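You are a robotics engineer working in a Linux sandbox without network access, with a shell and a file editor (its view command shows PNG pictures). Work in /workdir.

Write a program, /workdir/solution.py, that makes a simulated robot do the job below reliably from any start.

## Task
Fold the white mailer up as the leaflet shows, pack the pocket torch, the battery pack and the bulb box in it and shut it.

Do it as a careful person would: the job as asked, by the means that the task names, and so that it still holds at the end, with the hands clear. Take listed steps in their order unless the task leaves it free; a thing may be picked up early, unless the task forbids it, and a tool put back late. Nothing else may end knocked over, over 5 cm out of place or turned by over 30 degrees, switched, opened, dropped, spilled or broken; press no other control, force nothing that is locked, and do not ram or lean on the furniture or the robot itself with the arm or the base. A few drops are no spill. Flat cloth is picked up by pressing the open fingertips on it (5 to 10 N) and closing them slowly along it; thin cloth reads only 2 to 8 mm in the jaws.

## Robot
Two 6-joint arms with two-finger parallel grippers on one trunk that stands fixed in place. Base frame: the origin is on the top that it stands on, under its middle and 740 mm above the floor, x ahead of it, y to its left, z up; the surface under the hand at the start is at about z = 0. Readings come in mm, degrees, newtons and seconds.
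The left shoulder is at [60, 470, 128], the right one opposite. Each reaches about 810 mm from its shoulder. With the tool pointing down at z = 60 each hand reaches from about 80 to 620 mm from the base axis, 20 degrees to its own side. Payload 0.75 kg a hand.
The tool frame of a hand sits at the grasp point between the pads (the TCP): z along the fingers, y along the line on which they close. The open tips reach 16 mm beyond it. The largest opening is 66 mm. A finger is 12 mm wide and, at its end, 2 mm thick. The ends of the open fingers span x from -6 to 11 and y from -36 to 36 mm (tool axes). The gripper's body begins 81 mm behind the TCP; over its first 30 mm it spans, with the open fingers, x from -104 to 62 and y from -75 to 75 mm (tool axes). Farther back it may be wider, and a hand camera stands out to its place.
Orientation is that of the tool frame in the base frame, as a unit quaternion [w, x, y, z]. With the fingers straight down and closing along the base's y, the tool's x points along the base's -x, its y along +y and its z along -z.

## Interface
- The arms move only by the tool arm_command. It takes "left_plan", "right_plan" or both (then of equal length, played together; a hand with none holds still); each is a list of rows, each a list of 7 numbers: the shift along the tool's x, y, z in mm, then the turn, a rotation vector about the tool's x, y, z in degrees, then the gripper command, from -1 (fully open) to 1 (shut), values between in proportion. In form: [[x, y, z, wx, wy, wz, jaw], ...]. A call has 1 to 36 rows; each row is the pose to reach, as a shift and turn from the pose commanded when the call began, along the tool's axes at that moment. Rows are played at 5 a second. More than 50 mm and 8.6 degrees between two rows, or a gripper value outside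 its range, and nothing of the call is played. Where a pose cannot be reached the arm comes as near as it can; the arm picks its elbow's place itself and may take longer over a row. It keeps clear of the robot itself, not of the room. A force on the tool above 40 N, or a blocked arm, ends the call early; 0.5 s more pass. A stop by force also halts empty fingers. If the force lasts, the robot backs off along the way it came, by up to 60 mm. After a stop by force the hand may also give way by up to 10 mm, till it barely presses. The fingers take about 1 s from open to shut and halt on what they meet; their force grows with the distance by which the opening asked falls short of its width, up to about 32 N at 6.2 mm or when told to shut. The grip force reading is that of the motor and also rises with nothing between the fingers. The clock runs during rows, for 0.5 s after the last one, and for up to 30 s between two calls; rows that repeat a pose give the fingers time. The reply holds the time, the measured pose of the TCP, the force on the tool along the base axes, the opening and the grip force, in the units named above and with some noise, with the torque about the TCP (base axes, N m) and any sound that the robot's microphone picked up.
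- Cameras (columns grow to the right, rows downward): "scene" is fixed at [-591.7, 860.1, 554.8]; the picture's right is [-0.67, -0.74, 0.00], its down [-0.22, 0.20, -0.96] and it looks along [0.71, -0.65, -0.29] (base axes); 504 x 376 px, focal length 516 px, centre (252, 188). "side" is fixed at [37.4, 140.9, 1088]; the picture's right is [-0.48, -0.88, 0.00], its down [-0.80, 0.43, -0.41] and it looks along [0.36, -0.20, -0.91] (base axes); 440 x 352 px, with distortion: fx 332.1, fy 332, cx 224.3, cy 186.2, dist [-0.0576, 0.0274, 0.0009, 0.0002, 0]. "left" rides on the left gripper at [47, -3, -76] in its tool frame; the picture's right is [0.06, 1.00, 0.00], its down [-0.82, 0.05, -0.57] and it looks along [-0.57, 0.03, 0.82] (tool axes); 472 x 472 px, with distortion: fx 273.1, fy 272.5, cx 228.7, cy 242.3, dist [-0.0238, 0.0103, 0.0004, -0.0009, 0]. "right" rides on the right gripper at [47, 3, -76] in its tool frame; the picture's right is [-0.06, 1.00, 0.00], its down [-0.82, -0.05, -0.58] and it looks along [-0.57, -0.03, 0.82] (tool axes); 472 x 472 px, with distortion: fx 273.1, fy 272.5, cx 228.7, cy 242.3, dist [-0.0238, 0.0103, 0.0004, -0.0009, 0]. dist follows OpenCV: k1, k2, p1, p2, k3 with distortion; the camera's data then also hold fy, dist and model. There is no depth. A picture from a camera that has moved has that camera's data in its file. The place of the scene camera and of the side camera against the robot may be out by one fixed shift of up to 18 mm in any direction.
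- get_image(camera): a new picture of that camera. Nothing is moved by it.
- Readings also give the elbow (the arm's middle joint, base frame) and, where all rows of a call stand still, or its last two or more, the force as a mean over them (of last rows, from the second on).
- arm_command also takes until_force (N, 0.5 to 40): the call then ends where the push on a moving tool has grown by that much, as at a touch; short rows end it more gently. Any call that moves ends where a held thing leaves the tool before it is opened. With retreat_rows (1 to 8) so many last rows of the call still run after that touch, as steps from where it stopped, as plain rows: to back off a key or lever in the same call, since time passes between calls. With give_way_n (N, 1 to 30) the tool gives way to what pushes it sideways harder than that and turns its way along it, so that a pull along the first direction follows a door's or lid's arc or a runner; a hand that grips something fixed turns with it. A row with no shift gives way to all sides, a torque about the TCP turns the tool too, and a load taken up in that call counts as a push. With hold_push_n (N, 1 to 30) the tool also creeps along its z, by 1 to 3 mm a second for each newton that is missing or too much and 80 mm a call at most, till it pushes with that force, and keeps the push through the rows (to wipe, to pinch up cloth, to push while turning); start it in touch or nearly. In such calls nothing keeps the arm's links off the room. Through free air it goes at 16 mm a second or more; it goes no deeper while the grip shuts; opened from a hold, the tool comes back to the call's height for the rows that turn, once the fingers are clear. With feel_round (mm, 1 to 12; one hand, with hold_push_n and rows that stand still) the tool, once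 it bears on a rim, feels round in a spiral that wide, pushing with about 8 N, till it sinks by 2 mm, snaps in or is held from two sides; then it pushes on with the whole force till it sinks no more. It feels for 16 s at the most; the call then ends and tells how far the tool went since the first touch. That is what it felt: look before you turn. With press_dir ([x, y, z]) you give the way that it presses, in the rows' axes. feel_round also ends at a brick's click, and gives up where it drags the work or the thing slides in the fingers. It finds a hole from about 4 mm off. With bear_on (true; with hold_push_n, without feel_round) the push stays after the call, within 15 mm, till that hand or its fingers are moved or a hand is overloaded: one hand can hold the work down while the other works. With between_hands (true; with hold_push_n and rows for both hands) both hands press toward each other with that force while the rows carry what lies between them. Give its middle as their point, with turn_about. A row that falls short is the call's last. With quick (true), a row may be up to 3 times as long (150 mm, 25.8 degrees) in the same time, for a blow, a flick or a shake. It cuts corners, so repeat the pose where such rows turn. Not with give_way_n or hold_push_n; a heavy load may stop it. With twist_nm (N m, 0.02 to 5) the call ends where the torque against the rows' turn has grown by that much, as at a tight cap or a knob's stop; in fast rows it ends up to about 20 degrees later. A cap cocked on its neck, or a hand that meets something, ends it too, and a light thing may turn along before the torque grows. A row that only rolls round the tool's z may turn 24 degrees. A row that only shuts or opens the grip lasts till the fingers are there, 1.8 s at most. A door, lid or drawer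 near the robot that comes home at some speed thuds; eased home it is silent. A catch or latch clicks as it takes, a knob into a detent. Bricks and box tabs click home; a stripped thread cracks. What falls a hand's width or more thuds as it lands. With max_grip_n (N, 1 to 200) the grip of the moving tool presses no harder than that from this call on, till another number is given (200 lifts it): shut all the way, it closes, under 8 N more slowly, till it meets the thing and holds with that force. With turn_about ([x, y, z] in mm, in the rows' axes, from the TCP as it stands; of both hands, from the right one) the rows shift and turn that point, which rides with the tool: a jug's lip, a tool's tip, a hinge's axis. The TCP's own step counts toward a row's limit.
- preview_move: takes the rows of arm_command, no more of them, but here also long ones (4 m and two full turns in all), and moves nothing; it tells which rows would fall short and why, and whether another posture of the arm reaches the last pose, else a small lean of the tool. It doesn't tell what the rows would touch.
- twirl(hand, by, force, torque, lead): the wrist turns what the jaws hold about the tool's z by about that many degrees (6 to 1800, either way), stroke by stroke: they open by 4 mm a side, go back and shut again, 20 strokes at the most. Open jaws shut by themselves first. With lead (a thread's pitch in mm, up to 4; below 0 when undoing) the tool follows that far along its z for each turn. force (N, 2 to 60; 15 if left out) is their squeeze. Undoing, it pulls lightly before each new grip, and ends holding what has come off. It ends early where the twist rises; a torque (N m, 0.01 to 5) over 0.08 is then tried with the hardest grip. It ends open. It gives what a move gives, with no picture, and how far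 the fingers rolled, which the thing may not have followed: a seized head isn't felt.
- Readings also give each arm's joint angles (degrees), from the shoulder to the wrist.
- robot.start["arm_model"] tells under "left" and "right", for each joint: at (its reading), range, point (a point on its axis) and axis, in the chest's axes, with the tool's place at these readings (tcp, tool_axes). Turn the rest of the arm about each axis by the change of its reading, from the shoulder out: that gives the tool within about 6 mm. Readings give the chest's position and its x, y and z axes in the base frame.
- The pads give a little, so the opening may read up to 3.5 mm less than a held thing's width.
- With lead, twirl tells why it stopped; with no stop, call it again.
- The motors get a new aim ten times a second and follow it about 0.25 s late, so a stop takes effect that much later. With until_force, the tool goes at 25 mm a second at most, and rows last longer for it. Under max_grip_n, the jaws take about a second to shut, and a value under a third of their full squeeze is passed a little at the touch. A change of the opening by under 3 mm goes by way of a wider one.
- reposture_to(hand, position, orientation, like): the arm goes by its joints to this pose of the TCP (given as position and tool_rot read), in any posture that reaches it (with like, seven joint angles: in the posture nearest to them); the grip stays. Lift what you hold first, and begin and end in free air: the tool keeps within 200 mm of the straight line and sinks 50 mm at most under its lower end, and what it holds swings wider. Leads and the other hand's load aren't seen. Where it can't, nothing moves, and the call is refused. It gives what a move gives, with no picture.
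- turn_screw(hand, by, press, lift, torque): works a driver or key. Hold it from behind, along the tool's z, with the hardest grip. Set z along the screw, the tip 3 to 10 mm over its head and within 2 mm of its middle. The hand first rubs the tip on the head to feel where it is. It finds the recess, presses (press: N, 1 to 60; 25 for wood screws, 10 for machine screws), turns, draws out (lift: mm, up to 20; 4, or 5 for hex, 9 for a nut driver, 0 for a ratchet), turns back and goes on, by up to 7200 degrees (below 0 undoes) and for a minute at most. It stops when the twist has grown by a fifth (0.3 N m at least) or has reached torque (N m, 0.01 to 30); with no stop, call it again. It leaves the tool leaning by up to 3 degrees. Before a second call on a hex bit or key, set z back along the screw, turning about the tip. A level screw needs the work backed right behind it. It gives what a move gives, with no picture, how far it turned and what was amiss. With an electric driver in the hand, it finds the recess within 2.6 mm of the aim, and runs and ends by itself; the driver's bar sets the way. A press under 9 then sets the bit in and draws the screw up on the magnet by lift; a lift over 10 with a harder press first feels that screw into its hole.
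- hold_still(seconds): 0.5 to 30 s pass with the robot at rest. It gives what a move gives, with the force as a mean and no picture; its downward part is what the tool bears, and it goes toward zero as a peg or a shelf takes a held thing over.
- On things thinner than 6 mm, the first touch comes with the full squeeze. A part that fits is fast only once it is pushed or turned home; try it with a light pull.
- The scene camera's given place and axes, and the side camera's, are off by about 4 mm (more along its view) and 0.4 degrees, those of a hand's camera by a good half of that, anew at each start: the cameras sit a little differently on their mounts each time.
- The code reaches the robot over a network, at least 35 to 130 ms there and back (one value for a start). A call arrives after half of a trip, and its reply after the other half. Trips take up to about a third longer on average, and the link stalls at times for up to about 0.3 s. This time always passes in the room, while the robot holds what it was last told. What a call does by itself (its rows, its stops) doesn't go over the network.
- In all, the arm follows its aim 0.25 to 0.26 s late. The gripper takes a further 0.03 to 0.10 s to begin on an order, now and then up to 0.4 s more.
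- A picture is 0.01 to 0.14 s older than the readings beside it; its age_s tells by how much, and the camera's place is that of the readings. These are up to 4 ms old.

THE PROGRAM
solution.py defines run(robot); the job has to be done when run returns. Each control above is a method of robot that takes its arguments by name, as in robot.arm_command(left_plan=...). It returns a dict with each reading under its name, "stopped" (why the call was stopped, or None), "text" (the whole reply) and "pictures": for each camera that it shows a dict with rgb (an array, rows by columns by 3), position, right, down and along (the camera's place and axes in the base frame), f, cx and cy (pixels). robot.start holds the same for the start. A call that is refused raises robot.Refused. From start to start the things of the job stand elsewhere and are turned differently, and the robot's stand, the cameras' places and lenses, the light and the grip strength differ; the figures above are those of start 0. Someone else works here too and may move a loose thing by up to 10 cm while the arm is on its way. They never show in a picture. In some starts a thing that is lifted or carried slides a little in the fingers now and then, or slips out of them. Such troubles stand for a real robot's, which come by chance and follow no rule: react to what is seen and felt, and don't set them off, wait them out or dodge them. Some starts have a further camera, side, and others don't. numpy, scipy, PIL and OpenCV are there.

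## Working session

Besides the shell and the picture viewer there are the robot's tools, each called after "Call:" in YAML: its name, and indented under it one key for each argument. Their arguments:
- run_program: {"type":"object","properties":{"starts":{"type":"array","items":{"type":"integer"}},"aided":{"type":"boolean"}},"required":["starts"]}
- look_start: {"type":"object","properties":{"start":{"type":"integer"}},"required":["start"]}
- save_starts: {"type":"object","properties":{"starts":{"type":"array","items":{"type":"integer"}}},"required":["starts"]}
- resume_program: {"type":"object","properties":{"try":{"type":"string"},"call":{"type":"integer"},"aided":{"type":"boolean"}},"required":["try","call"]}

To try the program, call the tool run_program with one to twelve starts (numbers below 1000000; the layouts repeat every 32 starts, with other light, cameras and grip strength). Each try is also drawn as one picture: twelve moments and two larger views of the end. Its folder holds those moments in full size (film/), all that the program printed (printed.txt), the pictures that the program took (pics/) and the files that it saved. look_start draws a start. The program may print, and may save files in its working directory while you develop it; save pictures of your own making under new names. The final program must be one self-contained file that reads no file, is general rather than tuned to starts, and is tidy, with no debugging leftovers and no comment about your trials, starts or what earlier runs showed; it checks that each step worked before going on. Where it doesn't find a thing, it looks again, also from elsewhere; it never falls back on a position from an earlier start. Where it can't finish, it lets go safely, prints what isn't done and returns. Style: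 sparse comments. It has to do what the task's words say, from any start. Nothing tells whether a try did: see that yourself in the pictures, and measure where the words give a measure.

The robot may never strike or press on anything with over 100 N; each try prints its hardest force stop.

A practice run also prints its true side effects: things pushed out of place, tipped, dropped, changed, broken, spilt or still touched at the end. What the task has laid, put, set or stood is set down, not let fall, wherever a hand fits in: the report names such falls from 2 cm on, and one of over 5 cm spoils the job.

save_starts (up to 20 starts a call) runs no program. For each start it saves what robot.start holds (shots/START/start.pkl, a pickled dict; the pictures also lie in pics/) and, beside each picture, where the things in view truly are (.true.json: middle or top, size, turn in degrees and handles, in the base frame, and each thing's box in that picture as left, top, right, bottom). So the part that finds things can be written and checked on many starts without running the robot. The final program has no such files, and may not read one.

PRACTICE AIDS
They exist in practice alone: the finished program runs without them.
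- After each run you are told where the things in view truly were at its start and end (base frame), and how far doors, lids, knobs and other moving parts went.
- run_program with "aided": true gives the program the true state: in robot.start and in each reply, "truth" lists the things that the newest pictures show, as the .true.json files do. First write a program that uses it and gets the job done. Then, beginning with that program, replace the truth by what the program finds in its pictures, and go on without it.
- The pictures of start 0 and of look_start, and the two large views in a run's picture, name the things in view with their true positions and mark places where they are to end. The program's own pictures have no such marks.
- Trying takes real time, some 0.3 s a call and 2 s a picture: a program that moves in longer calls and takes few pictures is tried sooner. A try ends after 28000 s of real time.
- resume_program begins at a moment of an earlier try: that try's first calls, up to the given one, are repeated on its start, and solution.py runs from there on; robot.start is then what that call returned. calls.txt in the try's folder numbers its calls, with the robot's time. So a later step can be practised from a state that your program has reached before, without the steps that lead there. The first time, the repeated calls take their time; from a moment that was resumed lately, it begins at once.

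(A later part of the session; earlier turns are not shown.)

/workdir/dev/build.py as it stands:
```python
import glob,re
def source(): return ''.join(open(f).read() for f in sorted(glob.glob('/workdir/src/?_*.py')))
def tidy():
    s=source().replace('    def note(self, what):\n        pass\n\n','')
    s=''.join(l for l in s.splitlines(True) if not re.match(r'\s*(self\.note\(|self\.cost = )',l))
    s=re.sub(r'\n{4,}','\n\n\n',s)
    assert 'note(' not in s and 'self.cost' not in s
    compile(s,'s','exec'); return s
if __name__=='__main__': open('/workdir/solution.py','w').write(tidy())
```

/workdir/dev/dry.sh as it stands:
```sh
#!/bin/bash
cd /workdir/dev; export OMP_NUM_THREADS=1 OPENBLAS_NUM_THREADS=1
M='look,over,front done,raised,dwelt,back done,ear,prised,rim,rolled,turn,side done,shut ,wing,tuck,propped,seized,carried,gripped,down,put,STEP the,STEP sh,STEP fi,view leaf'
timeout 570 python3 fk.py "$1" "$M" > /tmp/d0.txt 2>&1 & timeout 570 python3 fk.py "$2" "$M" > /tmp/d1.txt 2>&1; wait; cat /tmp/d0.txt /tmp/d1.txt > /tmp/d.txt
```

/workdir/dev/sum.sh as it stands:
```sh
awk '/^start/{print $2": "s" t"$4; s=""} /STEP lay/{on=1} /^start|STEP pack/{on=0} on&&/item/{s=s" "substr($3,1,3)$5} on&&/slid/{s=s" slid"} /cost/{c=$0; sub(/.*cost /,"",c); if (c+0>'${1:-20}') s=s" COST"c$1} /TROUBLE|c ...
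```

View /workdir/runs/086_start416/film.png

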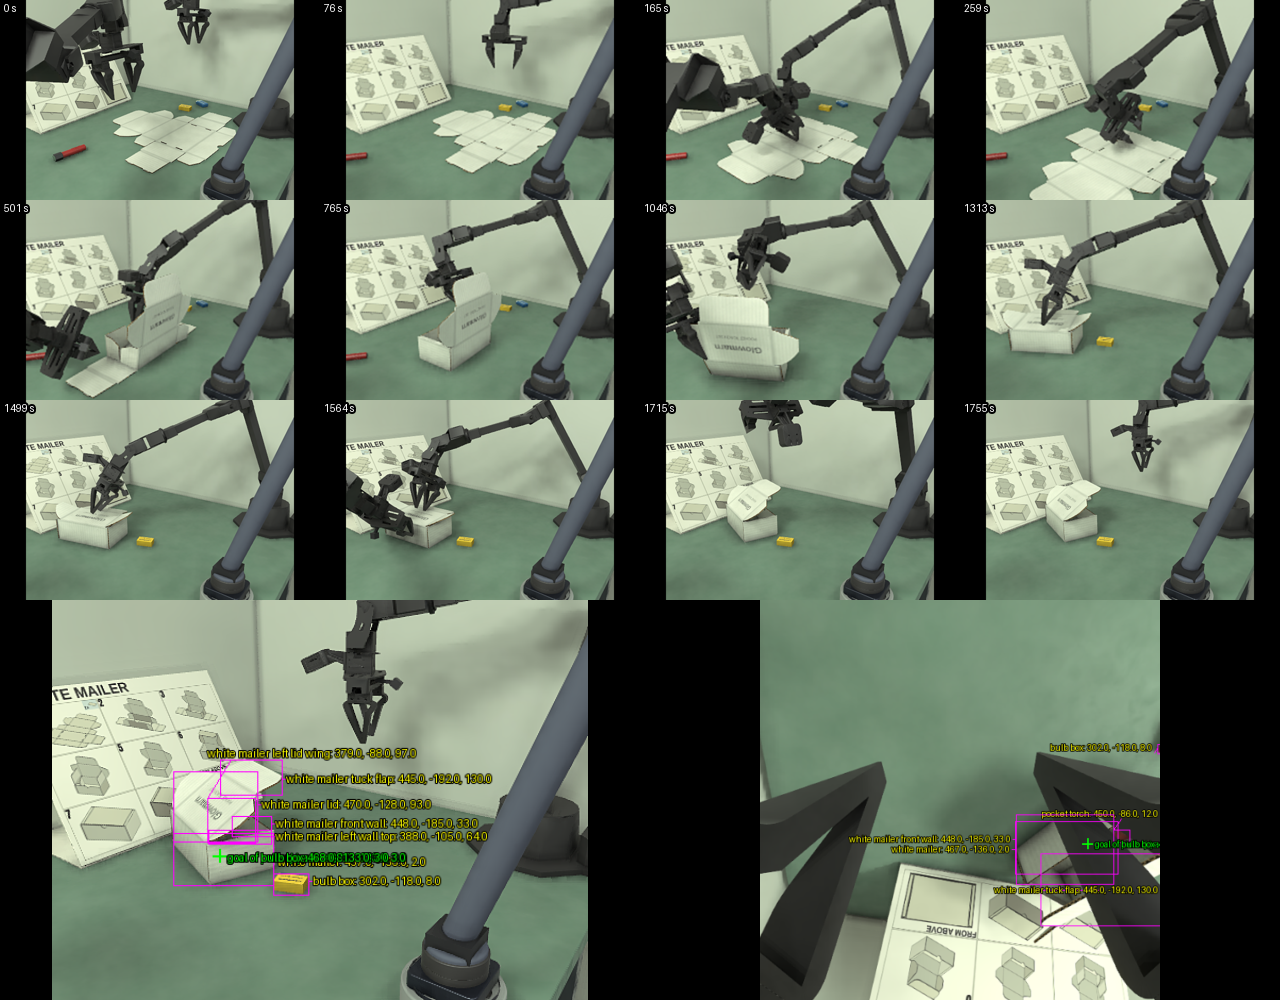

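```bash
cd /workdir/dev; ./dry.sh '[5]' '[2]'; sh sum.sh; tail -2 /tmp/d0.txt; cd ..; python3 dev/build.py; wc -l solution.py; awk 'length>120' solution.py | wc -l; cp solution.py bak/solution_087.py; cp -r src bak/src_087
```

```text
5:  bul(198,-427) bul(270,-485) slid slid slid slid slid COST27:274 COST29:319 COST25:375 COST24:408 t1063
2:  bat(231,-447) bat(270,-500) slid slid COST27:217 COST29:262 COST26:318 COST27:350 t989
The mailer is folded, packed and shut.
start 5 time 1063 calls 613 cpu 22
1698 solution.py
0
```

Call:
run_program:
  starts: [528,533,536,537,538,539,540,541,542,544,547,551]
  aided: false

```text
start 528: the program ran to its end; ended at 1412 s after 821 calls; force stops 0; side effects: none; picture: runs/087_start528/film.png
truly, at the start (base frame, mm): white mailer middle [281.0, -225.0, 2.0], turned 123.0 degrees; pocket torch middle [457.0, 68.0, 9.0], turned -163.0 degrees; white mailer inside top [277.0, -227.0, 3.0], turned 123.0 degrees; battery pack middle [277.0, -437.0, 8.0], turned -42.0 degrees; bulb box middle [339.0, -510.0, 8.0], turned 70.0 degrees; lens disc middle [408.0, 435.0, 9.0], turned -90.0 degrees; reflector cup middle [328.0, 435.0, 12.0], turned -90.0 degrees; driver block middle [503.0, 440.0, 13.0], turned -90.0 degrees; lens disc middle [408.0, 360.0, 9.0], turned -90.0 degrees; white mailer left back ear middle [271.0, -360.0, 2.0], turned to 0.0 degrees (shut 90.0, open 0.0); alloy thumb nut middle [483.0, 380.0, 9.0], turned 90.0 degrees; white mailer left lid wing middle [196.0, -400.0, 2.0], turned to 0.0 degrees (shut 90.0, open 0.0); reflector cup middle [328.0, 360.0, 12.0], turned -90.0 degrees; white mailer left inner wall middle [384.0, -383.0, 2.0], turned to 0.0 degrees (shut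 90.0, open 0.0); white mailer left wall top middle [366.0, -354.0, 2.0], turned to 0.0 degrees (shut 90.0, open 0.0); lamp module middle [258.0, 435.0, 8.0], turned -90.0 degrees
truly, at the end (base frame, mm): white mailer middle [323.0, 48.0, 2.0], turned 88.0 degrees; pocket torch middle [293.0, 61.0, 12.0], turned -92.0 degrees; white mailer inside top [319.0, 49.0, 3.0], turned 88.0 degrees; battery pack middle [343.0, 74.0, 11.0], turned 84.0 degrees; bulb box middle [337.0, 9.0, 11.0], turned -1.0 degrees; reflector cup middle [328.0, 360.0, 12.0], turned -90.0 degrees; reflector cup middle [328.0, 435.0, 12.0], turned -90.0 degrees; lens disc middle [408.0, 360.0, 9.0], turned -90.0 degrees; lens disc middle [408.0, 435.0, 9.0], turned -90.0 degrees; lamp module middle [258.0, 360.0, 8.0], turned -90.0 degrees; reflector cup middle [328.0, 285.0, 12.0], turned -90.0 degrees; lamp module middle [258.0, 435.0, 8.0], turned -90.0 degrees; lens disc middle [408.0, 285.0, 9.0], turned -90.0 degrees; lamp module middle [258.0, 285.0, 8.0], turned -90.0 degrees; alloy thumb nut middle [483.0, 380.0, 9.0], turned 90.0 degrees; driver block middle [503.0, 440.0, 13.0], turned -90.0 degrees
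truly, parts that move: white mailer left back ear turns from 90 (shut) to 0 (open) degrees: 0 at the start, -21 to 151.4 on the way, 89.5 at the end; white mailer left lid wing turns from 90 (shut) to 0 (open) degrees: 0 at the start, -1.9 to 165 on the way, 94.5 at the end; white mailer left inner wall turns from 90 (shut) to 0 (open) degrees: 0 at the start, 0 to 110.4 on the way, 98 at the end; white mailer left wall top turns from 90 (shut) to 0 (open) degrees: 0 at the start, -0.3 to 97.8 on the way, 81.3 at the end; white mailer left outer wall turns from 90 (shut) to 0 (open) degrees: -0 at the start, -0.1 to 90.4 on the way, 89.6 at the end; white mailer back wall turns from 90 (shut) to 0 (open) degrees: -0 at the start, -0.1 to 145.4 on the way, 91.2 at the end; white mailer right back ear turns from 90 (shut) to 0 (open) degrees: 0 at the start, -21 to 142.1 on the way, 89.5 at the end; white mailer lid turns from 90 (shut) to 0 (open) degrees: -0 at the start, -6.2 to 91.4 on the way, 90 at the end
At laying the blank ready: stopped in row 4 (left hand): the held thing left the tool; the commanded pose is now the measured one
At laying the blank ready: stopped in row 4 (left hand): the held thing left the tool; the commanded pose is now the measured one
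At laying the blank ready: stopped (left hand): the held thing left the tool; the commanded pose is now the measured one
The mailer is folded, packed and shut.

start 533: the program ran to its end; ended at 1322 s after 767 calls; force stops 0; side effects: none; picture: runs/087_start533/film.png
truly, at the start (base frame, mm): white mailer middle [176.0, -196.0, 2.0], turned -96.0 degrees; pocket torch middle [297.0, 142.0, 9.0], turned -131.0 degrees; white mailer inside top [180.0, -196.0, 3.0], turned -96.0 degrees; battery pack middle [424.0, -351.0, 8.0], turned 49.0 degrees; bulb box middle [308.0, -428.0, 8.0], turned -13.0 degrees; driver block middle [453.0, 440.0, 13.0], turned -90.0 degrees; lens disc middle [358.0, 435.0, 9.0], turned -90.0 degrees; alloy thumb nut middle [433.0, 380.0, 9.0], turned 90.0 degrees; lens disc middle [358.0, 360.0, 9.0], turned -90.0 degrees; reflector cup middle [278.0, 435.0, 12.0], turned -90.0 degrees; white mailer right lid wing middle [331.0, -313.0, 2.0], turned to 0.0 degrees (shut 90.0, open 0.0); alloy thumb nut middle [483.0, 335.0, 9.0], turned 90.0 degrees; reflector cup middle [278.0, 360.0, 12.0], turned -90.0 degrees; white mailer right back ear middle [247.0, -312.0, 2.0], turned to 0.0 degrees (shut 90.0, open 0.0); lens disc middle [358.0, 285.0, 9.0], turned -90.0 degrees; switch cap middle [438.0, 285.0, 8.0], turned -90.0 degrees
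truly, at the end (base frame, mm): white mailer middle [323.0, 42.0, 2.0], turned 88.0 degrees; pocket torch middle [296.0, 62.0, 12.0], turned -91.0 degrees; white mailer inside top [319.0, 42.0, 3.0], turned 88.0 degrees; battery pack middle [342.0, 66.0, 11.0], turned 85.0 degrees; bulb box middle [334.0, 3.0, 11.0], turned -2.0 degrees; lens disc middle [358.0, 360.0, 9.0], turned -90.0 degrees; reflector cup middle [278.0, 360.0, 12.0], turned -90.0 degrees; lens disc middle [358.0, 435.0, 9.0], turned -90.0 degrees; reflector cup middle [278.0, 435.0, 12.0], turned -90.0 degrees; alloy thumb nut middle [433.0, 380.0, 9.0], turned 90.0 degrees; lens disc middle [358.0, 285.0, 9.0], turned -90.0 degrees; reflector cup middle [278.0, 285.0, 12.0], turned -90.0 degrees; driver block middle [453.0, 440.0, 13.0], turned -90.0 degrees; lamp module middle [208.0, 360.0, 8.0], turned -90.0 degrees; switch cap middle [438.0, 285.0, 8.0], turned -90.0 degrees; lamp module middle [208.0, 435.0, 8.0], turned -90.0 degrees
truly, parts that move: white mailer right lid wing turns from 90 (shut) to 0 (open) degrees: 0 at the start, -0.8 to 164.8 on the way, 95.3 at the end; white mailer right back ear turns from 90 (shut) to 0 (open) degrees: 0 at the start, -15.9 to 142 on the way, 89.5 at the end; white mailer right outer wall turns from 90 (shut) to 0 (open) degrees: -0 at the start, -0.2 to 90.4 on the way, 89.6 at the end; white mailer back wall turns from 90 (shut) to 0 (open) degrees: -0 at the start, -0 to 143.5 on the way, 91.2 at the end; white mailer lid turns from 90 (shut) to 0 (open) degrees: -0 at the start, -6.5 to 91.4 on the way, 91.4 at the end; white mailer left back ear turns from 90 (shut) to 0 (open) degrees: 0 at the start, -15.9 to 152.6 on the way, 89.5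 at the end; white mailer front wall turns from 90 (shut) to 0 (open) degrees: 0 at the start, 0 to 148.2 on the way, 89 at the end; white mailer right wall top turns from 90 (shut) to 0 (open) degrees: 0 at the start, -0.4 to 96 on the way, 81.6 at the end
At the right wing: the right hand cannot reach [ 234. -135.  172.]
The mailer is folded, packed and shut.

start 536: the program ran to its end; ended at 1270 s after 696 calls; force stops 0; side effects: none; picture: runs/087_start536/film.png
truly, at the start (base frame, mm): white mailer middle [432.0, -150.0, 2.0], turned 98.0 degrees; pocket torch middle [274.0, 133.0, 9.0], turned 119.0 degrees; white mailer inside top [428.0, -150.0, 3.0], turned 98.0 degrees; battery pack middle [527.0, -466.0, 8.0], turned -116.0 degrees; bulb box middle [250.0, -402.0, 8.0], turned -130.0 degrees; white mailer right back ear middle [336.0, -54.0, 2.0], turned to 0.0 degrees (shut 90.0, open 0.0); white mailer right lid wing middle [253.0, -73.0, 2.0], turned to 0.0 degrees (shut 90.0, open 0.0); white mailer right wall top middle [411.0, 4.0, 2.0], turned to 0.0 degrees (shut 90.0, open 0.0); white mailer right inner wall middle [407.0, 37.0, 2.0], turned to 0.0 degrees (shut 90.0, open 0.0); white mailer right outer wall middle [416.0, -31.0, 2.0], turned to -0.0 degrees (shut 90.0, open 0.0); white mailer back wall middle [348.0, -161.0, 2.0], turned to -0.0 degrees (shut 90.0, open 0.0); white mailer lid middle [267.0, -172.0, 2.0], turned to -0.0 degrees (shut 90.0, open 0.0); white mailer tuck flap middle [189.0, -183.0, 2.0], turned to -0.0 degrees (shut 90.0, open 0.0); white mailer right front ear middle [499.0, -32.0, 2.0], turned to -0.0 degrees (shut 90.0, open 0.0); white mailer left lid wing middle [280.0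, -271.0, 2.0], turned to 0.0 degrees (shut 90.0, open 0.0); white mailer left back ear middle [364.0, -268.0, 2.0], turned to 0.0 degrees (shut 90.0, open 0.0)
truly, at the end (base frame, mm): white mailer middle [302.0, 45.0, 2.0], turned 87.0 degrees; pocket torch middle [269.0, 62.0, 12.0], turned 90.0 degrees; white mailer inside top [298.0, 45.0, 3.0], turned 87.0 degrees; battery pack middle [319.0, 67.0, 11.0], turned -89.0 degrees; bulb box middle [314.0, 3.0, 11.0], turned 177.0 degrees; reflector cup middle [328.0, 360.0, 12.0], turned -90.0 degrees; reflector cup middle [328.0, 435.0, 12.0], turned -90.0 degrees; lens disc middle [408.0, 360.0, 9.0], turned -90.0 degrees; lens disc middle [408.0, 435.0, 9.0], turned -90.0 degrees; reflector cup middle [328.0, 285.0, 12.0], turned -90.0 degrees; lens disc middle [408.0, 285.0, 9.0], turned -90.0 degrees; lamp module middle [258.0, 435.0, 8.0], turned -90.0 degrees; alloy thumb nut middle [483.0, 380.0, 9.0], turned 90.0 degrees; driver block middle [503.0, 440.0, 13.0], turned -90.0 degrees; switch cap middle [488.0, 285.0, 8.0], turned -90.0 degrees; alloy thumb nut middle [533.0, 335.0, 9.0], turned 90.0 degrees
truly, parts that move: white mailer right back ear turns from 90 (shut) to 0 (open) degrees: 0 at the start, -23 to 142.3 on the way, 89.5 at the end; white mailer right lid wing turns from 90 (shut) to 0 (open) degrees: 0 at the start, -1.5 to 164.6 on the way, 95 at the end; white mailer right wall top turns from 90 (shut) to 0 (open) degrees: 0 at the start, -0.6 to 97.5 on the way, 80.9 at the end; white mailer right inner wall turns from 90 (shut) to 0 (open) degrees: 0 at the start, 0 to 110.6 on the way, 98.5 at the end; white mailer right outer wall turns from 90 (shut) to 0 (open) degrees: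 -0 at the start, -0.1 to 90.4 on the way, 89.6 at the end; white mailer back wall turns from 90 (shut) to 0 (open) degrees: -0 at the start, -0.1 to 146.1 on the way, 91.2 at the end; white mailer lid turns from 90 (shut) to 0 (open) degrees: -0 at the start, -5.2 to 91.4 on the way, 91.4 at the end; white mailer tuck flap turns from 90 (shut) to 0 (open) degrees: -0 at the start, -0 to 135.2 on the way, 88.2 at the end
The mailer is folded, packed and shut.

start 537: the program ran to its end; ended at 1234 s after 673 calls; force stops 0; side effects: none; picture: runs/087_start537/film.png
truly, at the start (base frame, mm): white mailer middle [177.0, -226.0, 2.0], turned -64.0 degrees; pocket torch middle [350.0, 54.0, 9.0], turned 78.0 degrees; white mailer inside top [180.0, -225.0, 3.0], turned -64.0 degrees; battery pack middle [272.0, -500.0, 8.0], turned 88.0 degrees; bulb box middle [351.0, -515.0, 8.0], turned 7.0 degrees; lens disc middle [408.0, 435.0, 9.0], turned -90.0 degrees; reflector cup middle [328.0, 435.0, 12.0], turned -90.0 degrees; driver block middle [503.0, 440.0, 13.0], turned -90.0 degrees; lens disc middle [408.0, 360.0, 9.0], turned -90.0 degrees; alloy thumb nut middle [483.0, 380.0, 9.0], turned 90.0 degrees; reflector cup middle [328.0, 360.0, 12.0], turned -90.0 degrees; lamp module middle [258.0, 435.0, 8.0], turned -90.0 degrees; lamp module middle [258.0, 360.0, 8.0], turned -90.0 degrees; lens disc middle [408.0, 285.0, 9.0], turned -90.0 degrees; alloy thumb nut middle [533.0, 335.0, 9.0], turned 90.0 degrees; reflector cup middle [328.0, 285.0, 12.0], turned -90.0 degrees
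truly, at the end (base frame, mm): white mailer middle [323.0, 44.0, 2.0], turned 89.0 degrees; pocket torch middle [294.0, 52.0, 12.0], turned 88.0 degrees; white mailer inside top [319.0, 44.0, 3.0], turned 89.0 degrees; battery pack middle [344.0, 66.0, 11.0], turned 85.0 degrees; bulb box middle [338.0, 0.0, 11.0], turned -1.0 degrees; reflector cup middle [328.0, 360.0, 12.0], turned -90.0 degrees; reflector cup middle [328.0, 435.0, 12.0], turned -90.0 degrees; lens disc middle [408.0, 360.0, 9.0], turned -90.0 degrees; lens disc middle [408.0, 435.0, 9.0], turned -90.0 degrees; lamp module middle [258.0, 360.0, 8.0], turned -90.0 degrees; reflector cup middle [328.0, 285.0, 12.0], turned -90.0 degrees; lamp module middle [258.0, 435.0, 8.0], turned -90.0 degrees; lens disc middle [408.0, 285.0, 9.0], turned -90.0 degrees; alloy thumb nut middle [483.0, 380.0, 9.0], turned 90.0 degrees; lamp module middle [258.0, 285.0, 8.0], turned -90.0 degrees; driver block middle [503.0, 440.0, 13.0], turned -90.0 degrees
truly, parts that move: white mailer back wall turns from 90 (shut) to 0 (open) degrees: -0 at the start, -0 to 146.9 on the way, 91.2 at the end; white mailer right back ear turns from 90 (shut) to 0 (open) degrees: 0 at the start, -25.3 to 138.9 on the way, 89.5 at the end; white mailer right outer wall turns from 90 (shut) to 0 (open) degrees: -0 at the start, -0.1 to 90.4 on the way, 89.6 at the end; white mailer lid turns from 90 (shut) to 0 (open) degrees: -0 at the start, -6.9 to 91.4 on the way, 82.7 at the end; white mailer left back ear turns from 90 (shut) to 0 (open) degrees: 0 at the start, -25.3 to 149.2 on the way, 89.5 at the end; white mailer front wall turns from 90 (shut) to 0 (open) degrees: 0 at the start, 0 to 148.1 on the way, 89 at the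 end; white mailer left outer wall turns from 90 (shut) to 0 (open) degrees: -0 at the start, -0.1 to 90.4 on the way, 89.6 at the end; white mailer left lid wing turns from 90 (shut) to 0 (open) degrees: 0 at the start, -1 to 163.5 on the way, 94.4 at the end
The mailer is folded, packed and shut.

start 538: the program ran to its end; ended at 1293 s after 704 calls; force stops 0; side effects: none; picture: runs/087_start538/film.png
truly, at the start (base frame, mm): white mailer middle [319.0, -171.0, 2.0], turned -83.0 degrees; pocket torch middle [246.0, 139.0, 9.0], turned -173.0 degrees; white mailer inside top [323.0, -170.0, 3.0], turned -83.0 degrees; battery pack middle [437.0, -363.0, 8.0], turned -59.0 degrees; bulb box middle [536.0, -498.0, 8.0], turned -103.0 degrees; lens disc middle [408.0, 435.0, 9.0], turned -90.0 degrees; reflector cup middle [328.0, 435.0, 12.0], turned -90.0 degrees; driver block middle [503.0, 440.0, 13.0], turned -90.0 degrees; white mailer right inner wall middle [340.0, -359.0, 2.0], turned to 0.0 degrees (shut 90.0, open 0.0); lens disc middle [408.0, 360.0, 9.0], turned -90.0 degrees; alloy thumb nut middle [483.0, 380.0, 9.0], turned 90.0 degrees; white mailer right wall top middle [337.0, -325.0, 2.0], turned to 0.0 degrees (shut 90.0, open 0.0); reflector cup middle [328.0, 360.0, 12.0], turned -90.0 degrees; white mailer right front ear middle [249.0, -288.0, 2.0], turned to -0.0 degrees (shut 90.0, open 0.0); lamp module middle [258.0, 435.0, 8.0], turned -90.0 degrees; white mailer right outer wall middle [332.0, -290.0, 2.0], turned to -0.0 degrees (shut 90.0, open 0.0)
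truly, at the end (base frame, mm): white mailer middle [321.0, 40.0, 2.0], turned 87.0 degrees; pocket torch middle [293.0, 58.0, 12.0], turned -94.0 degrees; white mailer inside top [317.0, 40.0, 3.0], turned 87.0 degrees; battery pack middle [341.0, 62.0, 11.0], turned -93.0 degrees; bulb box middle [335.0, -4.0, 11.0], turned 177.0 degrees; reflector cup middle [328.0, 360.0, 12.0], turned -90.0 degrees; reflector cup middle [328.0, 435.0, 12.0], turned -90.0 degrees; lens disc middle [408.0, 360.0, 9.0], turned -90.0 degrees; lens disc middle [408.0, 435.0, 9.0], turned -90.0 degrees; lamp module middle [258.0, 360.0, 8.0], turned -90.0 degrees; reflector cup middle [328.0, 285.0, 12.0], turned -90.0 degrees; lamp module middle [258.0, 435.0, 8.0], turned -90.0 degrees; lens disc middle [408.0, 285.0, 9.0], turned -90.0 degrees; lamp module middle [258.0, 285.0, 8.0], turned -90.0 degrees; alloy thumb nut middle [483.0, 380.0, 9.0], turned 90.0 degrees; driver block middle [503.0, 440.0, 13.0], turned -90.0 degrees
truly, parts that move: white mailer right inner wall turns from 90 (shut) to 0 (open) degrees: 0 at the start, 0 to 110.7 on the way, 100.4 at the end; white mailer right wall top turns from 90 (shut) to 0 (open) degrees: 0 at the start, -0.7 to 89 on the way, 78.9 at the end; white mailer right front ear turns from 90 (shut) to 0 (open) degrees: -0 at the start, -27.9 to 153.5 on the way, 89.5 at the end; white mailer right outer wall turns from 90 (shut) to 0 (open) degrees: -0 at the start, -0.1 to 90.4 on the way, 89.7 at the end; white mailer front wall turns from 90 (shut) to 0 (open) degrees: 0 at the start, 0 to 146.9 on the way, 89 at the end; white mailer right back ear turns from 90 (shut) to 0 (open) degrees: 0 at the start, -19.9 to 124.5 on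 the way, 89.5 at the end; white mailer back wall turns from 90 (shut) to 0 (open) degrees: -0 at the start, -0.1 to 145 on the way, 91.2 at the end; white mailer left outer wall turns from 90 (shut) to 0 (open) degrees: -0 at the start, -0.1 to 90.4 on the way, 89.6 at the end
At the right wing: the right hand cannot reach [ 230. -133.  172.]
The mailer is folded, packed and shut.

start 539: the program ran to its end; ended at 1286 s after 726 calls; force stops 0; side effects: none; picture: runs/087_start539/film.png
truly, at the start (base frame, mm): white mailer middle [301.0, -254.0, 2.0], turned 29.0 degrees; pocket torch middle [382.0, 63.0, 9.0], turned 65.0 degrees; white mailer inside top [299.0, -250.0, 3.0], turned 29.0 degrees; battery pack middle [391.0, -425.0, 8.0], turned 63.0 degrees; bulb box middle [454.0, -444.0, 8.0], turned -63.0 degrees; white mailer right lid wing middle [308.0, -60.0, 2.0], turned to 0.0 degrees (shut 90.0, open 0.0); white mailer tuck flap middle [182.0, -40.0, 2.0], turned to -0.0 degrees (shut 90.0, open 0.0); white mailer lid middle [221.0, -108.0, 2.0], turned to -0.0 degrees (shut 90.0, open 0.0); white mailer right back ear middle [356.0, -129.0, 2.0], turned to 0.0 degrees (shut 90.0, open 0.0); white mailer back wall middle [260.0, -180.0, 2.0], turned to -0.0 degrees (shut 90.0, open 0.0); white mailer left lid wing middle [133.0, -157.0, 2.0], turned to 0.0 degrees (shut 90.0, open 0.0); white mailer right outer wall middle [406.0, -196.0, 2.0], turned to -0.0 degrees (shut 90.0, open 0.0); white mailer right wall top middle [437.0, -179.0, 2.0], turned to 0.0 degrees (shut 90.0, open 0.0); white mailer right inner wall middle [467.0, -162.0, 2.0], turned to 0.0 degrees (shut 90.0, open 0.0); white mailer front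 wall middle [342.0, -327.0, 2.0], turned to 0.0 degrees (shut 90.0, open 0.0); white mailer left back ear middle [167.0, -234.0, 2.0], turned to 0.0 degrees (shut 90.0, open 0.0)
truly, at the end (base frame, mm): white mailer middle [290.0, 47.0, 2.0], turned 86.0 degrees; pocket torch middle [265.0, 59.0, 12.0], turned 87.0 degrees; battery pack middle [313.0, 68.0, 11.0], turned 82.0 degrees; bulb box middle [299.0, 7.0, 11.0], turned -3.0 degrees; reflector cup middle [328.0, 360.0, 12.0], turned -90.0 degrees; reflector cup middle [328.0, 435.0, 12.0], turned -90.0 degrees; lens disc middle [408.0, 360.0, 9.0], turned -90.0 degrees; lens disc middle [408.0, 435.0, 9.0], turned -90.0 degrees; lamp module middle [258.0, 360.0, 8.0], turned -90.0 degrees; reflector cup middle [328.0, 285.0, 12.0], turned -90.0 degrees; lamp module middle [258.0, 435.0, 8.0], turned -90.0 degrees; lens disc middle [408.0, 285.0, 9.0], turned -90.0 degrees; lamp module middle [258.0, 285.0, 8.0], turned -90.0 degrees; alloy thumb nut middle [483.0, 380.0, 9.0], turned 90.0 degrees; driver block middle [503.0, 440.0, 13.0], turned -90.0 degrees; switch cap middle [488.0, 285.0, 8.0], turned -90.0 degrees
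truly, parts that move: white mailer right lid wing turns from 90 (shut) to 0 (open) degrees: 0 at the start, -0.6 to 163.4 on the way, 95 at the end; white mailer tuck flap turns from 90 (shut) to 0 (open) degrees: -0 at the start, -0 to 131.3 on the way, 90.1 at the end; white mailer lid turns from 90 (shut) to 0 (open) degrees: -0 at the start, -15.1 to 91.4 on the way, 89.5 at the end; white mailer right back ear turns from 90 (shut) to 0 (open) degrees: 0 at the start, -22.7 to 137.3 on the way, 89.5 at the end; white mailer back wall turns from 90 (shut) to 0 (open) degrees: -0 at the start, -0.1 to 146 on the way, 91.2 at the end; white mailer left lid wing turns from 90 (shut) to 0 (open) degrees: 0 at the start, 0 to 163.5 on the way, 94.9 at the end; white mailer right outer wall turns from 90 (shut) to 0 (open) degrees: -0 at the start, -0.1 to 90.4 on the way, 89.6 at the end; white mailer right wall top turns from 90 (shut) to 0 (open) degrees: 0 at the start, -0.9 to 97.1 on the way, 81 at the end
The mailer is folded, packed and shut.

start 540: the program ran to its end; ended at 1196 s after 661 calls; force stops 0; side effects: none; picture: runs/087_start540/film.png
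truly, at the start (base frame, mm): white mailer middle [305.0, -141.0, 2.0], turned 84.0 degrees; pocket torch middle [303.0, 148.0, 9.0], turned -122.0 degrees; white mailer inside top [301.0, -140.0, 3.0], turned 84.0 degrees; battery pack middle [341.0, -513.0, 8.0], turned -179.0 degrees; bulb box middle [391.0, -394.0, 8.0], turned 62.0 degrees; lens disc middle [408.0, 435.0, 9.0], turned -90.0 degrees; reflector cup middle [328.0, 435.0, 12.0], turned -90.0 degrees; driver block middle [503.0, 440.0, 13.0], turned -90.0 degrees; lens disc middle [408.0, 360.0, 9.0], turned -90.0 degrees; alloy thumb nut middle [483.0, 380.0, 9.0], turned 90.0 degrees; reflector cup middle [328.0, 360.0, 12.0], turned -90.0 degrees; lamp module middle [258.0, 435.0, 8.0], turned -90.0 degrees; lamp module middle [258.0, 360.0, 8.0], turned -90.0 degrees; lens disc middle [408.0, 285.0, 9.0], turned -90.0 degrees; alloy thumb nut middle [533.0, 335.0, 9.0], turned 90.0 degrees; reflector cup middle [328.0, 285.0, 12.0], turned -90.0 degrees
truly, at the end (base frame, mm): white mailer middle [327.0, 42.0, 2.0], turned 88.0 degrees; pocket torch middle [301.0, 55.0, 12.0], turned -92.0 degrees; white mailer inside top [323.0, 42.0, 3.0], turned 88.0 degrees; battery pack middle [347.0, 63.0, 11.0], turned 84.0 degrees; bulb box middle [338.0, 0.0, 11.0], turned 178.0 degrees; reflector cup middle [328.0, 360.0, 12.0], turned -90.0 degrees; reflector cup middle [328.0, 435.0, 12.0], turned -90.0 degrees; lens disc middle [408.0, 360.0, 9.0], turned -90.0 degrees; lens disc middle [408.0, 435.0, 9.0], turned -90.0 degrees; lamp module middle [258.0, 360.0, 8.0], turned -90.0 degrees; lamp module middle [258.0, 435.0, 8.0], turned -90.0 degrees; reflector cup middle [328.0, 285.0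, 12.0], turned -90.0 degrees; lens disc middle [408.0, 285.0, 9.0], turned -90.0 degrees; lamp module middle [258.0, 285.0, 8.0], turned -90.0 degrees; alloy thumb nut middle [483.0, 380.0, 9.0], turned 90.0 degrees; driver block middle [503.0, 440.0, 13.0], turned -90.0 degrees
truly, parts that move: white mailer back wall turns from 90 (shut) to 0 (open) degrees: -0 at the start, -0 to 146.5 on the way, 91.2 at the end; white mailer left back ear turns from 90 (shut) to 0 (open) degrees: 0 at the start, -24.1 to 148.8 on the way, 89.5 at the end; white mailer left outer wall turns from 90 (shut) to 0 (open) degrees: -0 at the start, -0.1 to 90.4 on the way, 89.6 at the end; white mailer lid turns from 90 (shut) to 0 (open) degrees: -0 at the start, -7.4 to 91.4 on the way, 89.9 at the end; white mailer left lid wing turns from 90 (shut) to 0 (open) degrees: 0 at the start, 0 to 164.9 on the way, 95.4 at the end; white mailer right back ear turns from 90 (shut) to 0 (open) degrees: 0 at the start, -24.1 to 142.1 on the way, 89.5 at the end; white mailer left wall top turns from 90 (shut) to 0 (open) degrees: 0 at the start, -0.8 to 98 on the way, 81.2 at the end; white mailer front wall turns from 90 (shut) to 0 (open) degrees: 0 at the start, 0 to 146.8 on the way, 89 at the end
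The mailer is folded, packed and shut.

start 541: the program ran to its end; ended at 1406 s after 790 calls; force stops 0; side effects: none; picture: runs/087_start541/film.png
truly, at the start (base frame, mm): white mailer middle [262.0, -112.0, 2.0], turned 180.0 degrees; pocket torch middle [382.0, 66.0, 9.0], turned -145.0 degrees; white mailer inside top [262.0, -116.0, 3.0], turned 180.0 degrees; battery pack middle [330.0, -489.0, 8.0], turned -1.0 degrees; bulb box middle [460.0, -293.0, 8.0], turned -40.0 degrees; lens disc middle [408.0, 435.0, 9.0], turned -90.0 degrees; reflector cup middle [328.0, 435.0, 12.0], turned -90.0 degrees; white mailer tuck flap middle [262.0, -357.0, 2.0], turned to -0.0 degrees (shut 90.0, open 0.0); driver block middle [503.0, 440.0, 13.0], turned -90.0 degrees; lens disc middle [408.0, 360.0, 9.0], turned -90.0 degrees; white mailer lid middle [262.0, -278.0, 2.0], turned to -0.0 degrees (shut 90.0, open 0.0); alloy thumb nut middle [483.0, 380.0, 9.0], turned 90.0 degrees; white mailer left lid wing middle [362.0, -278.0, 2.0], turned to 0.0 degrees (shut 90.0, open 0.0); reflector cup middle [328.0, 360.0, 12.0], turned -90.0 degrees; lamp module middle [258.0, 435.0, 8.0], turned -90.0 degrees; white mailer right lid wing middle [162.0, -278.0, 2.0], turned to 0.0 degrees (shut 90.0, open 0.0)
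truly, at the end (base frame, mm): white mailer middle [314.0, 48.0, 2.0], turned 86.0 degrees; pocket torch middle [289.0, 62.0, 12.0], turned -94.0 degrees; white mailer inside top [310.0, 49.0, 3.0], turned 86.0 degrees; battery pack middle [327.0, 73.0, 11.0], turned -93.0 degrees; bulb box middle [322.0, 7.0, 11.0], turned -5.0 degrees; reflector cup middle [328.0, 360.0, 12.0], turned -90.0 degrees; reflector cup middle [328.0, 435.0, 12.0], turned -90.0 degrees; lens disc middle [408.0, 360.0, 9.0], turned -90.0 degrees; lamp module middle [258.0, 360.0, 8.0], turned -90.0 degrees; lens disc middle [408.0, 435.0, 9.0], turned -90.0 degrees; reflector cup middle [328.0, 285.0, 12.0], turned -90.0 degrees; lamp module middle [258.0, 435.0, 8.0], turned -90.0 degrees; lens disc middle [408.0, 285.0, 9.0], turned -90.0 degrees; lamp module middle [258.0, 285.0, 8.0], turned -90.0 degrees; alloy thumb nut middle [483.0, 380.0, 9.0], turned 90.0 degrees; driver block middle [503.0, 440.0, 13.0], turned -90.0 degrees
truly, parts that move: white mailer tuck flap turns from 90 (shut) to 0 (open) degrees: -0 at the start, -0 to 130.4 on the way, 88.2 at the end; white mailer lid turns from 90 (shut) to 0 (open) degrees: -0 at the start, -7.9 to 91.4 on the way, 91.4 at the end; white mailer left lid wing turns from 90 (shut) to 0 (open) degrees: 0 at the start, 0 to 163.8 on the way, 95.2 at the end; white mailer right lid wing turns from 90 (shut) to 0 (open) degrees: 0 at the start, -0.9 to 164.4 on the way, 95.7 at the end; white mailer back wall turns from 90 (shut) to 0 (open) degrees: -0 at the start, -0.1 to 146.7 on the way, 91.2 at the end; white mailer right back ear turns from 90 (shut) to 0 (open) degrees: 0 at the start, -24.8 to 144.1 on the way, 89.5 at the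 end; white mailer right outer wall turns from 90 (shut) to 0 (open) degrees: -0 at the start, -0.1 to 90.4 on the way, 89.6 at the end; white mailer left back ear turns from 90 (shut) to 0 (open) degrees: 0 at the start, -24.8 to 151.8 on the way, 89.5 at the end
At laying the blank ready: stopped in row 4 (left hand): the held thing left the tool; the commanded pose is now the measured one
At laying the blank ready: stopped (left hand): the held thing left the tool; the commanded pose is now the measured one
The mailer is folded, packed and shut.

start 542: the program ran to its end; ended at 1226 s after 687 calls; force stops 0; side effects: none; picture: runs/087_start542/film.png
truly, at the start (base frame, mm): white mailer middle [230.0, -198.0, 2.0], turned -81.0 degrees; pocket torch middle [428.0, 126.0, 9.0], turned 65.0 degrees; white mailer inside top [234.0, -197.0, 3.0], turned -81.0 degrees; battery pack middle [427.0, -380.0, 8.0], turned -157.0 degrees; bulb box middle [498.0, -505.0, 8.0], turned -7.0 degrees; driver block middle [453.0, 440.0, 13.0], turned -90.0 degrees; lens disc middle [358.0, 435.0, 9.0], turned -90.0 degrees; alloy thumb nut middle [433.0, 380.0, 9.0], turned 90.0 degrees; lens disc middle [358.0, 360.0, 9.0], turned -90.0 degrees; white mailer right inner wall middle [261.0, -385.0, 2.0], turned to 0.0 degrees (shut 90.0, open 0.0); reflector cup middle [278.0, 435.0, 12.0], turned -90.0 degrees; white mailer right back ear middle [329.0, -291.0, 2.0], turned to 0.0 degrees (shut 90.0, open 0.0); white mailer right wall top middle [255.0, -351.0, 2.0], turned to 0.0 degrees (shut 90.0, open 0.0); white mailer right outer wall middle [249.0, -316.0, 2.0], turned to -0.0 degrees (shut 90.0, open 0.0); white mailer right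 lid wing middle [411.0, -270.0, 2.0], turned to 0.0 degrees (shut 90.0, open 0.0); alloy thumb nut middle [483.0, 335.0, 9.0], turned 90.0 degrees
truly, at the end (base frame, mm): white mailer middle [288.0, 46.0, 2.0], turned 87.0 degrees; pocket torch middle [263.0, 59.0, 12.0], turned 90.0 degrees; white mailer inside top [284.0, 46.0, 3.0], turned 87.0 degrees; battery pack middle [310.0, 68.0, 11.0], turned -89.0 degrees; bulb box middle [299.0, 6.0, 11.0], turned -4.0 degrees; lens disc middle [358.0, 360.0, 9.0], turned -90.0 degrees; lens disc middle [358.0, 435.0, 9.0], turned -90.0 degrees; reflector cup middle [278.0, 360.0, 12.0], turned -90.0 degrees; alloy thumb nut middle [433.0, 380.0, 9.0], turned 90.0 degrees; lens disc middle [358.0, 285.0, 9.0], turned -90.0 degrees; reflector cup middle [278.0, 435.0, 12.0], turned -90.0 degrees; driver block middle [453.0, 440.0, 13.0], turned -90.0 degrees; reflector cup middle [278.0, 285.0, 12.0], turned -90.0 degrees; switch cap middle [438.0, 285.0, 8.0], turned -90.0 degrees; alloy thumb nut middle [483.0, 335.0, 9.0], turned 90.0 degrees; lamp module middle [208.0, 360.0, 8.0], turned -90.0 degrees
truly, parts that move: white mailer right inner wall turns from 90 (shut) to 0 (open) degrees: 0 at the start, 0 to 111.2 on the way, 98.3 at the end; white mailer right back ear turns from 90 (shut) to 0 (open) degrees: 0 at the start, -17.8 to 148.4 on the way, 89.5 at the end; white mailer right wall top turns from 90 (shut) to 0 (open) degrees: 0 at the start, -0.5 to 95.2 on the way, 81 at the end; white mailer right outer wall turns from 90 (shut) to 0 (open) degrees: -0 at the start, -0.1 to 90.4 on the way, 89.6 at the end; white mailer right lid wing turns from 90 (shut) to 0 (open) degrees: 0 at the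 start, -0.4 to 164.7 on the way, 95.3 at the end; white mailer back wall turns from 90 (shut) to 0 (open) degrees: -0 at the start, -0 to 144.2 on the way, 91.2 at the end; white mailer front wall turns from 90 (shut) to 0 (open) degrees: 0 at the start, 0 to 147.7 on the way, 89 at the end; white mailer right front ear turns from 90 (shut) to 0 (open) degrees: -0 at the start, -30.7 to 149.4 on the way, 89.5 at the end
At the right ears: an ear does not stay in
The mailer is folded, packed and shut.

start 544: the program ran to its end; ended at 1396 s after 768 calls; force stops 1, the hardest at 40 N; side effects: none; picture: runs/087_start544/film.png
truly, at the start (base frame, mm): white mailer middle [230.0, -232.0, 2.0], turned -92.0 degrees; pocket torch middle [424.0, 51.0, 9.0], turned 81.0 degrees; white mailer inside top [234.0, -233.0, 3.0], turned -92.0 degrees; battery pack middle [329.0, -509.0, 8.0], turned -26.0 degrees; bulb box middle [358.0, -428.0, 8.0], turned 8.0 degrees; lens disc middle [408.0, 435.0, 9.0], turned -90.0 degrees; reflector cup middle [328.0, 435.0, 12.0], turned -90.0 degrees; driver block middle [503.0, 440.0, 13.0], turned -90.0 degrees; lens disc middle [408.0, 360.0, 9.0], turned -90.0 degrees; alloy thumb nut middle [483.0, 380.0, 9.0], turned 90.0 degrees; reflector cup middle [328.0, 360.0, 12.0], turned -90.0 degrees; lamp module middle [258.0, 435.0, 8.0], turned -90.0 degrees; lamp module middle [258.0, 360.0, 8.0], turned -90.0 degrees; lens disc middle [408.0, 285.0, 9.0], turned -90.0 degrees; alloy thumb nut middle [533.0, 335.0, 9.0], turned 90.0 degrees; reflector cup middle [328.0, 285.0, 12.0], turned -90.0 degrees
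truly, at the end (base frame, mm): white mailer middle [315.0, 51.0, 2.0], turned 90.0 degrees; pocket torch middle [288.0, 66.0, 12.0], turned 90.0 degrees; white mailer inside top [311.0, 51.0, 3.0], turned 90.0 degrees; battery pack middle [334.0, 74.0, 11.0], turned -87.0 degrees; bulb box middle [323.0, 10.0, 11.0], turned 0.0 degrees; reflector cup middle [328.0, 360.0, 12.0], turned -90.0 degrees; reflector cup middle [328.0, 435.0, 12.0], turned -90.0 degrees; lens disc middle [408.0, 360.0, 9.0], turned -90.0 degrees; lens disc middle [408.0, 435.0, 9.0], turned -90.0 degrees; lamp module middle [258.0, 360.0, 8.0], turned -90.0 degrees; reflector cup middle [328.0, 285.0, 12.0], turned -90.0 degrees; lamp module middle [258.0, 435.0, 8.0], turned -90.0 degrees; lens disc middle [408.0, 285.0, 9.0], turned -90.0 degrees; lamp module middle [258.0, 285.0, 8.0], turned -90.0 degrees; alloy thumb nut middle [483.0, 380.0, 9.0], turned 90.0 degrees; driver block middle [503.0, 440.0, 13.0], turned -90.0 degrees
truly, parts that move: white mailer back wall turns from 90 (shut) to 0 (open) degrees: -0 at the start, -0.1 to 144.4 on the way, 91.2 at the end; white mailer right back ear turns from 90 (shut) to 0 (open) degrees: 0 at the start, -18.4 to 140.7 on the way, 89.5 at the end; white mailer right outer wall turns from 90 (shut) to 0 (open) degrees: -0 at the start, -0.1 to 90.4 on the way, 89.6 at the end; white mailer front wall turns from 90 (shut) to 0 (open) degrees: 0 at the start, 0 to 148.7 on the way, 89 at the end; white mailer lid turns from 90 (shut) to 0 (open) degrees: -0 at the start, -4.9 to 91.4 on the way, 87.8 at the end; white mailer left back ear turns from 90 (shut) to 0 (open) degrees: 0 at the start, -18.4 to 151.8 on the way, 89.5 at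 the end; white mailer right wall top turns from 90 (shut) to 0 (open) degrees: 0 at the start, -0.6 to 96.8 on the way, 81.2 at the end; white mailer left outer wall turns from 90 (shut) to 0 (open) degrees: -0 at the start, -0.3 to 90.4 on the way, 89.6 at the end
At laying the blank ready: stopped in row 33 (right hand): the force on the tool passed its limit at 40 N (the readings are from after the stop); the commanded pose is now the measured one
At the right wing: the right hand cannot reach [ 235. -129.  172.]
The mailer is folded, packed and shut.

start 547: the program ran to its end; ended at 846 s after 510 calls; force stops 5, the hardest at 42 N; side effects: none; picture: runs/087_start547/film.png
truly, at the start (base frame, mm): white mailer middle [207.0, -201.0, 2.0], turned -90.0 degrees; pocket torch middle [383.0, 174.0, 9.0], turned 20.0 degrees; white mailer inside top [211.0, -201.0, 3.0], turned -90.0 degrees; battery pack middle [245.0, -477.0, 8.0], turned 49.0 degrees; bulb box middle [545.0, -406.0, 8.0], turned 41.0 degrees; lens disc middle [408.0, 435.0, 9.0], turned -90.0 degrees; reflector cup middle [328.0, 435.0, 12.0], turned -90.0 degrees; driver block middle [503.0, 440.0, 13.0], turned -90.0 degrees; lens disc middle [408.0, 360.0, 9.0], turned -90.0 degrees; alloy thumb nut middle [483.0, 380.0, 9.0], turned 90.0 degrees; reflector cup middle [328.0, 360.0, 12.0], turned -90.0 degrees; lamp module middle [258.0, 435.0, 8.0], turned -90.0 degrees; lamp module middle [258.0, 360.0, 8.0], turned -90.0 degrees; lens disc middle [408.0, 285.0, 9.0], turned -90.0 degrees; alloy thumb nut middle [533.0, 335.0, 9.0], turned 90.0 degrees; reflector cup middle [328.0, 285.0, 12.0], turned -90.0 degrees
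truly, at the end (base frame, mm): white mailer middle [291.0, -54.0, 2.0], turned 90.0 degrees; pocket torch middle [263.0, -46.0, 12.0], turned 90.0 degrees; white mailer inside top [287.0, -54.0, 3.0], turned 90.0 degrees; battery pack middle [406.0, -544.0, 8.0], turned 80.0 degrees; bulb box middle [545.0, -406.0, 8.0], turned 41.0 degrees; reflector cup middle [328.0, 360.0, 12.0], turned -90.0 degrees; reflector cup middle [328.0, 435.0, 12.0], turned -90.0 degrees; lens disc middle [408.0, 360.0, 9.0], turned -90.0 degrees; lens disc middle [408.0, 435.0, 9.0], turned -90.0 degrees; lamp module middle [258.0, 360.0, 8.0], turned -90.0 degrees; reflector cup middle [328.0, 285.0, 12.0], turned -90.0 degrees; lamp module middle [258.0, 435.0, 8.0], turned -90.0 degrees; lens disc middle [408.0, 285.0, 9.0], turned -90.0 degrees; alloy thumb nut middle [483.0, 380.0, 9.0], turned 90.0 degrees; lamp module middle [258.0, 285.0, 8.0], turned -90.0 degrees; driver block middle [503.0, 440.0, 13.0], turned -90.0 degrees
truly, parts that move: white mailer back wall turns from 90 (shut) to 0 (open) degrees: -0 at the start, -0.1 to 144.7 on the way, 85.5 at the end; white mailer right back ear turns from 90 (shut) to 0 (open) degrees: 0 at the start, -19.2 to 142.2 on the way, 89.4 at the end; white mailer right outer wall turns from 90 (shut) to 0 (open) degrees: -0 at the start, -0.4 to 90.4 on the way, 89.6 at the end; white mailer right wall top turns from 90 (shut) to 0 (open) degrees: 0 at the start, -0.7 to 97.5 on the way, 80.4 at the end; white mailer front wall turns from 90 (shut) to 0 (open) degrees: 0 at the start, 0 to 147.5 on the way, 89.2 at the end; white mailer lid turns from 90 (shut) to 0 (open) degrees: -0 at the start, -0.1 to 9.9 on the way, 0.6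 at the end; white mailer right lid wing turns from 90 (shut) to 0 (open) degrees: 0 at the start, 0 to 0.2 on the way, 0.2 at the end; white mailer left back ear turns from 90 (shut) to 0 (open) degrees: 0 at the start, -19.2 to 150.2 on the way, 89.4 at the end
At laying the blank ready: stopped in row 26 (right hand): the force on the tool passed its limit at 42 N (the readings are from after the stop); the commanded pose is now the measured one
At packing: stopped in row 2 (right hand): the arm was blocked (hand on something outside); the commanded pose is now the measured one
At packing: stopped (right hand): the force on the tool passed its limit at 40 N (the readings are from after the stop); the commanded pose is now the measured one
At packing: stopped (right hand): the force on the tool passed its limit at 40 N (the readings are from after the stop); the commanded pose is now the measured one
At packing: stopped (right hand): the force on the tool passed its limit at 40 N (the readings are from after the stop); the commanded pose is now the measured one
At packing: stopped (right hand): the force on the tool passed its limit at 40 N (the readings are from after the stop); the commanded pose is now the measured one
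Not done: packing, the left wing, the tuck flap, the right wing, the lid, shutting

start 551: the program ran to its end; ended at 1258 s after 698 calls; force stops 0; side effects: none; picture: runs/087_start551/film.png
truly, at the start (base frame, mm): white mailer middle [253.0, -169.0, 2.0], turned -102.0 degrees; pocket torch middle [201.0, 99.0, 9.0], turned -114.0 degrees; white mailer inside top [257.0, -170.0, 3.0], turned -102.0 degrees; battery pack middle [318.0, -445.0, 8.0], turned 100.0 degrees; bulb box middle [537.0, -446.0, 8.0], turned -146.0 degrees; lens disc middle [408.0, 435.0, 9.0], turned -90.0 degrees; reflector cup middle [328.0, 435.0, 12.0], turned -90.0 degrees; driver block middle [503.0, 440.0, 13.0], turned -90.0 degrees; lens disc middle [408.0, 360.0, 9.0], turned -90.0 degrees; alloy thumb nut middle [483.0, 380.0, 9.0], turned 90.0 degrees; reflector cup middle [328.0, 360.0, 12.0], turned -90.0 degrees; lamp module middle [258.0, 435.0, 8.0], turned -90.0 degrees; white mailer right inner wall middle [215.0, -354.0, 2.0], turned to 0.0 degrees (shut 90.0, open 0.0); white mailer right wall top middle [222.0, -320.0, 2.0], turned to 0.0 degrees (shut 90.0, open 0.0); white mailer right back ear middle [312.0, -292.0, 2.0], turned to 0.0 degrees (shut 90.0, open 0.0); lamp module middle [258.0, 360.0, 8.0], turned -90.0 degrees
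truly, at the end (base frame, mm): white mailer middle [300.0, 51.0, 2.0], turned 85.0 degrees; pocket torch middle [276.0, 64.0, 12.0], turned -93.0 degrees; white mailer inside top [296.0, 51.0, 3.0], turned 85.0 degrees; battery pack middle [323.0, 73.0, 11.0], turned 83.0 degrees; bulb box middle [311.0, 8.0, 11.0], turned -4.0 degrees; reflector cup middle [328.0, 360.0, 12.0], turned -90.0 degrees; reflector cup middle [328.0, 435.0, 12.0], turned -90.0 degrees; lens disc middle [408.0, 360.0, 9.0], turned -90.0 degrees; lens disc middle [408.0, 435.0, 9.0], turned -90.0 degrees; lamp module middle [258.0, 360.0, 8.0], turned -90.0 degrees; reflector cup middle [328.0, 285.0, 12.0], turned -90.0 degrees; lamp module middle [258.0, 435.0, 8.0], turned -90.0 degrees; lens disc middle [408.0, 285.0, 9.0], turned -90.0 degrees; alloy thumb nut middle [483.0, 380.0, 9.0], turned 90.0 degrees; lamp module middle [258.0, 285.0, 8.0], turned -90.0 degrees; driver block middle [503.0, 440.0, 13.0], turned -90.0 degrees
truly, parts that move: white mailer right inner wall turns from 90 (shut) to 0 (open) degrees: 0 at the start, 0 to 110.8 on the way, 98.4 at the end; white mailer right wall top turns from 90 (shut) to 0 (open) degrees: 0 at the start, -0.5 to 97.5 on the way, 80.9 at the end; white mailer right back ear turns from 90 (shut) to 0 (open) degrees: 0 at the start, -20.6 to 139.9 on the way, 89.5 at the end; white mailer right outer wall turns from 90 (shut) to 0 (open) degrees: -0 at the start, -0.1 to 90.4 on the way, 89.6 at the end; white mailer back wall turns from 90 (shut) to 0 (open) degrees: -0 at the start, -0 to 145.3 on the way, 91.2 at the end; white mailer right front ear turns from 90 (shut) to 0 (open) degrees: -0 at the start, -32.6 to 155.8 on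 the way, 89.5 at the end; white mailer front wall turns from 90 (shut) to 0 (open) degrees: 0 at the start, 0 to 148.1 on the way, 88.7 at the end; white mailer right lid wing turns from 90 (shut) to 0 (open) degrees: 0 at the start, -0.9 to 167.2 on the way, 94.6 at the end
The mailer is folded, packed and shut.
```

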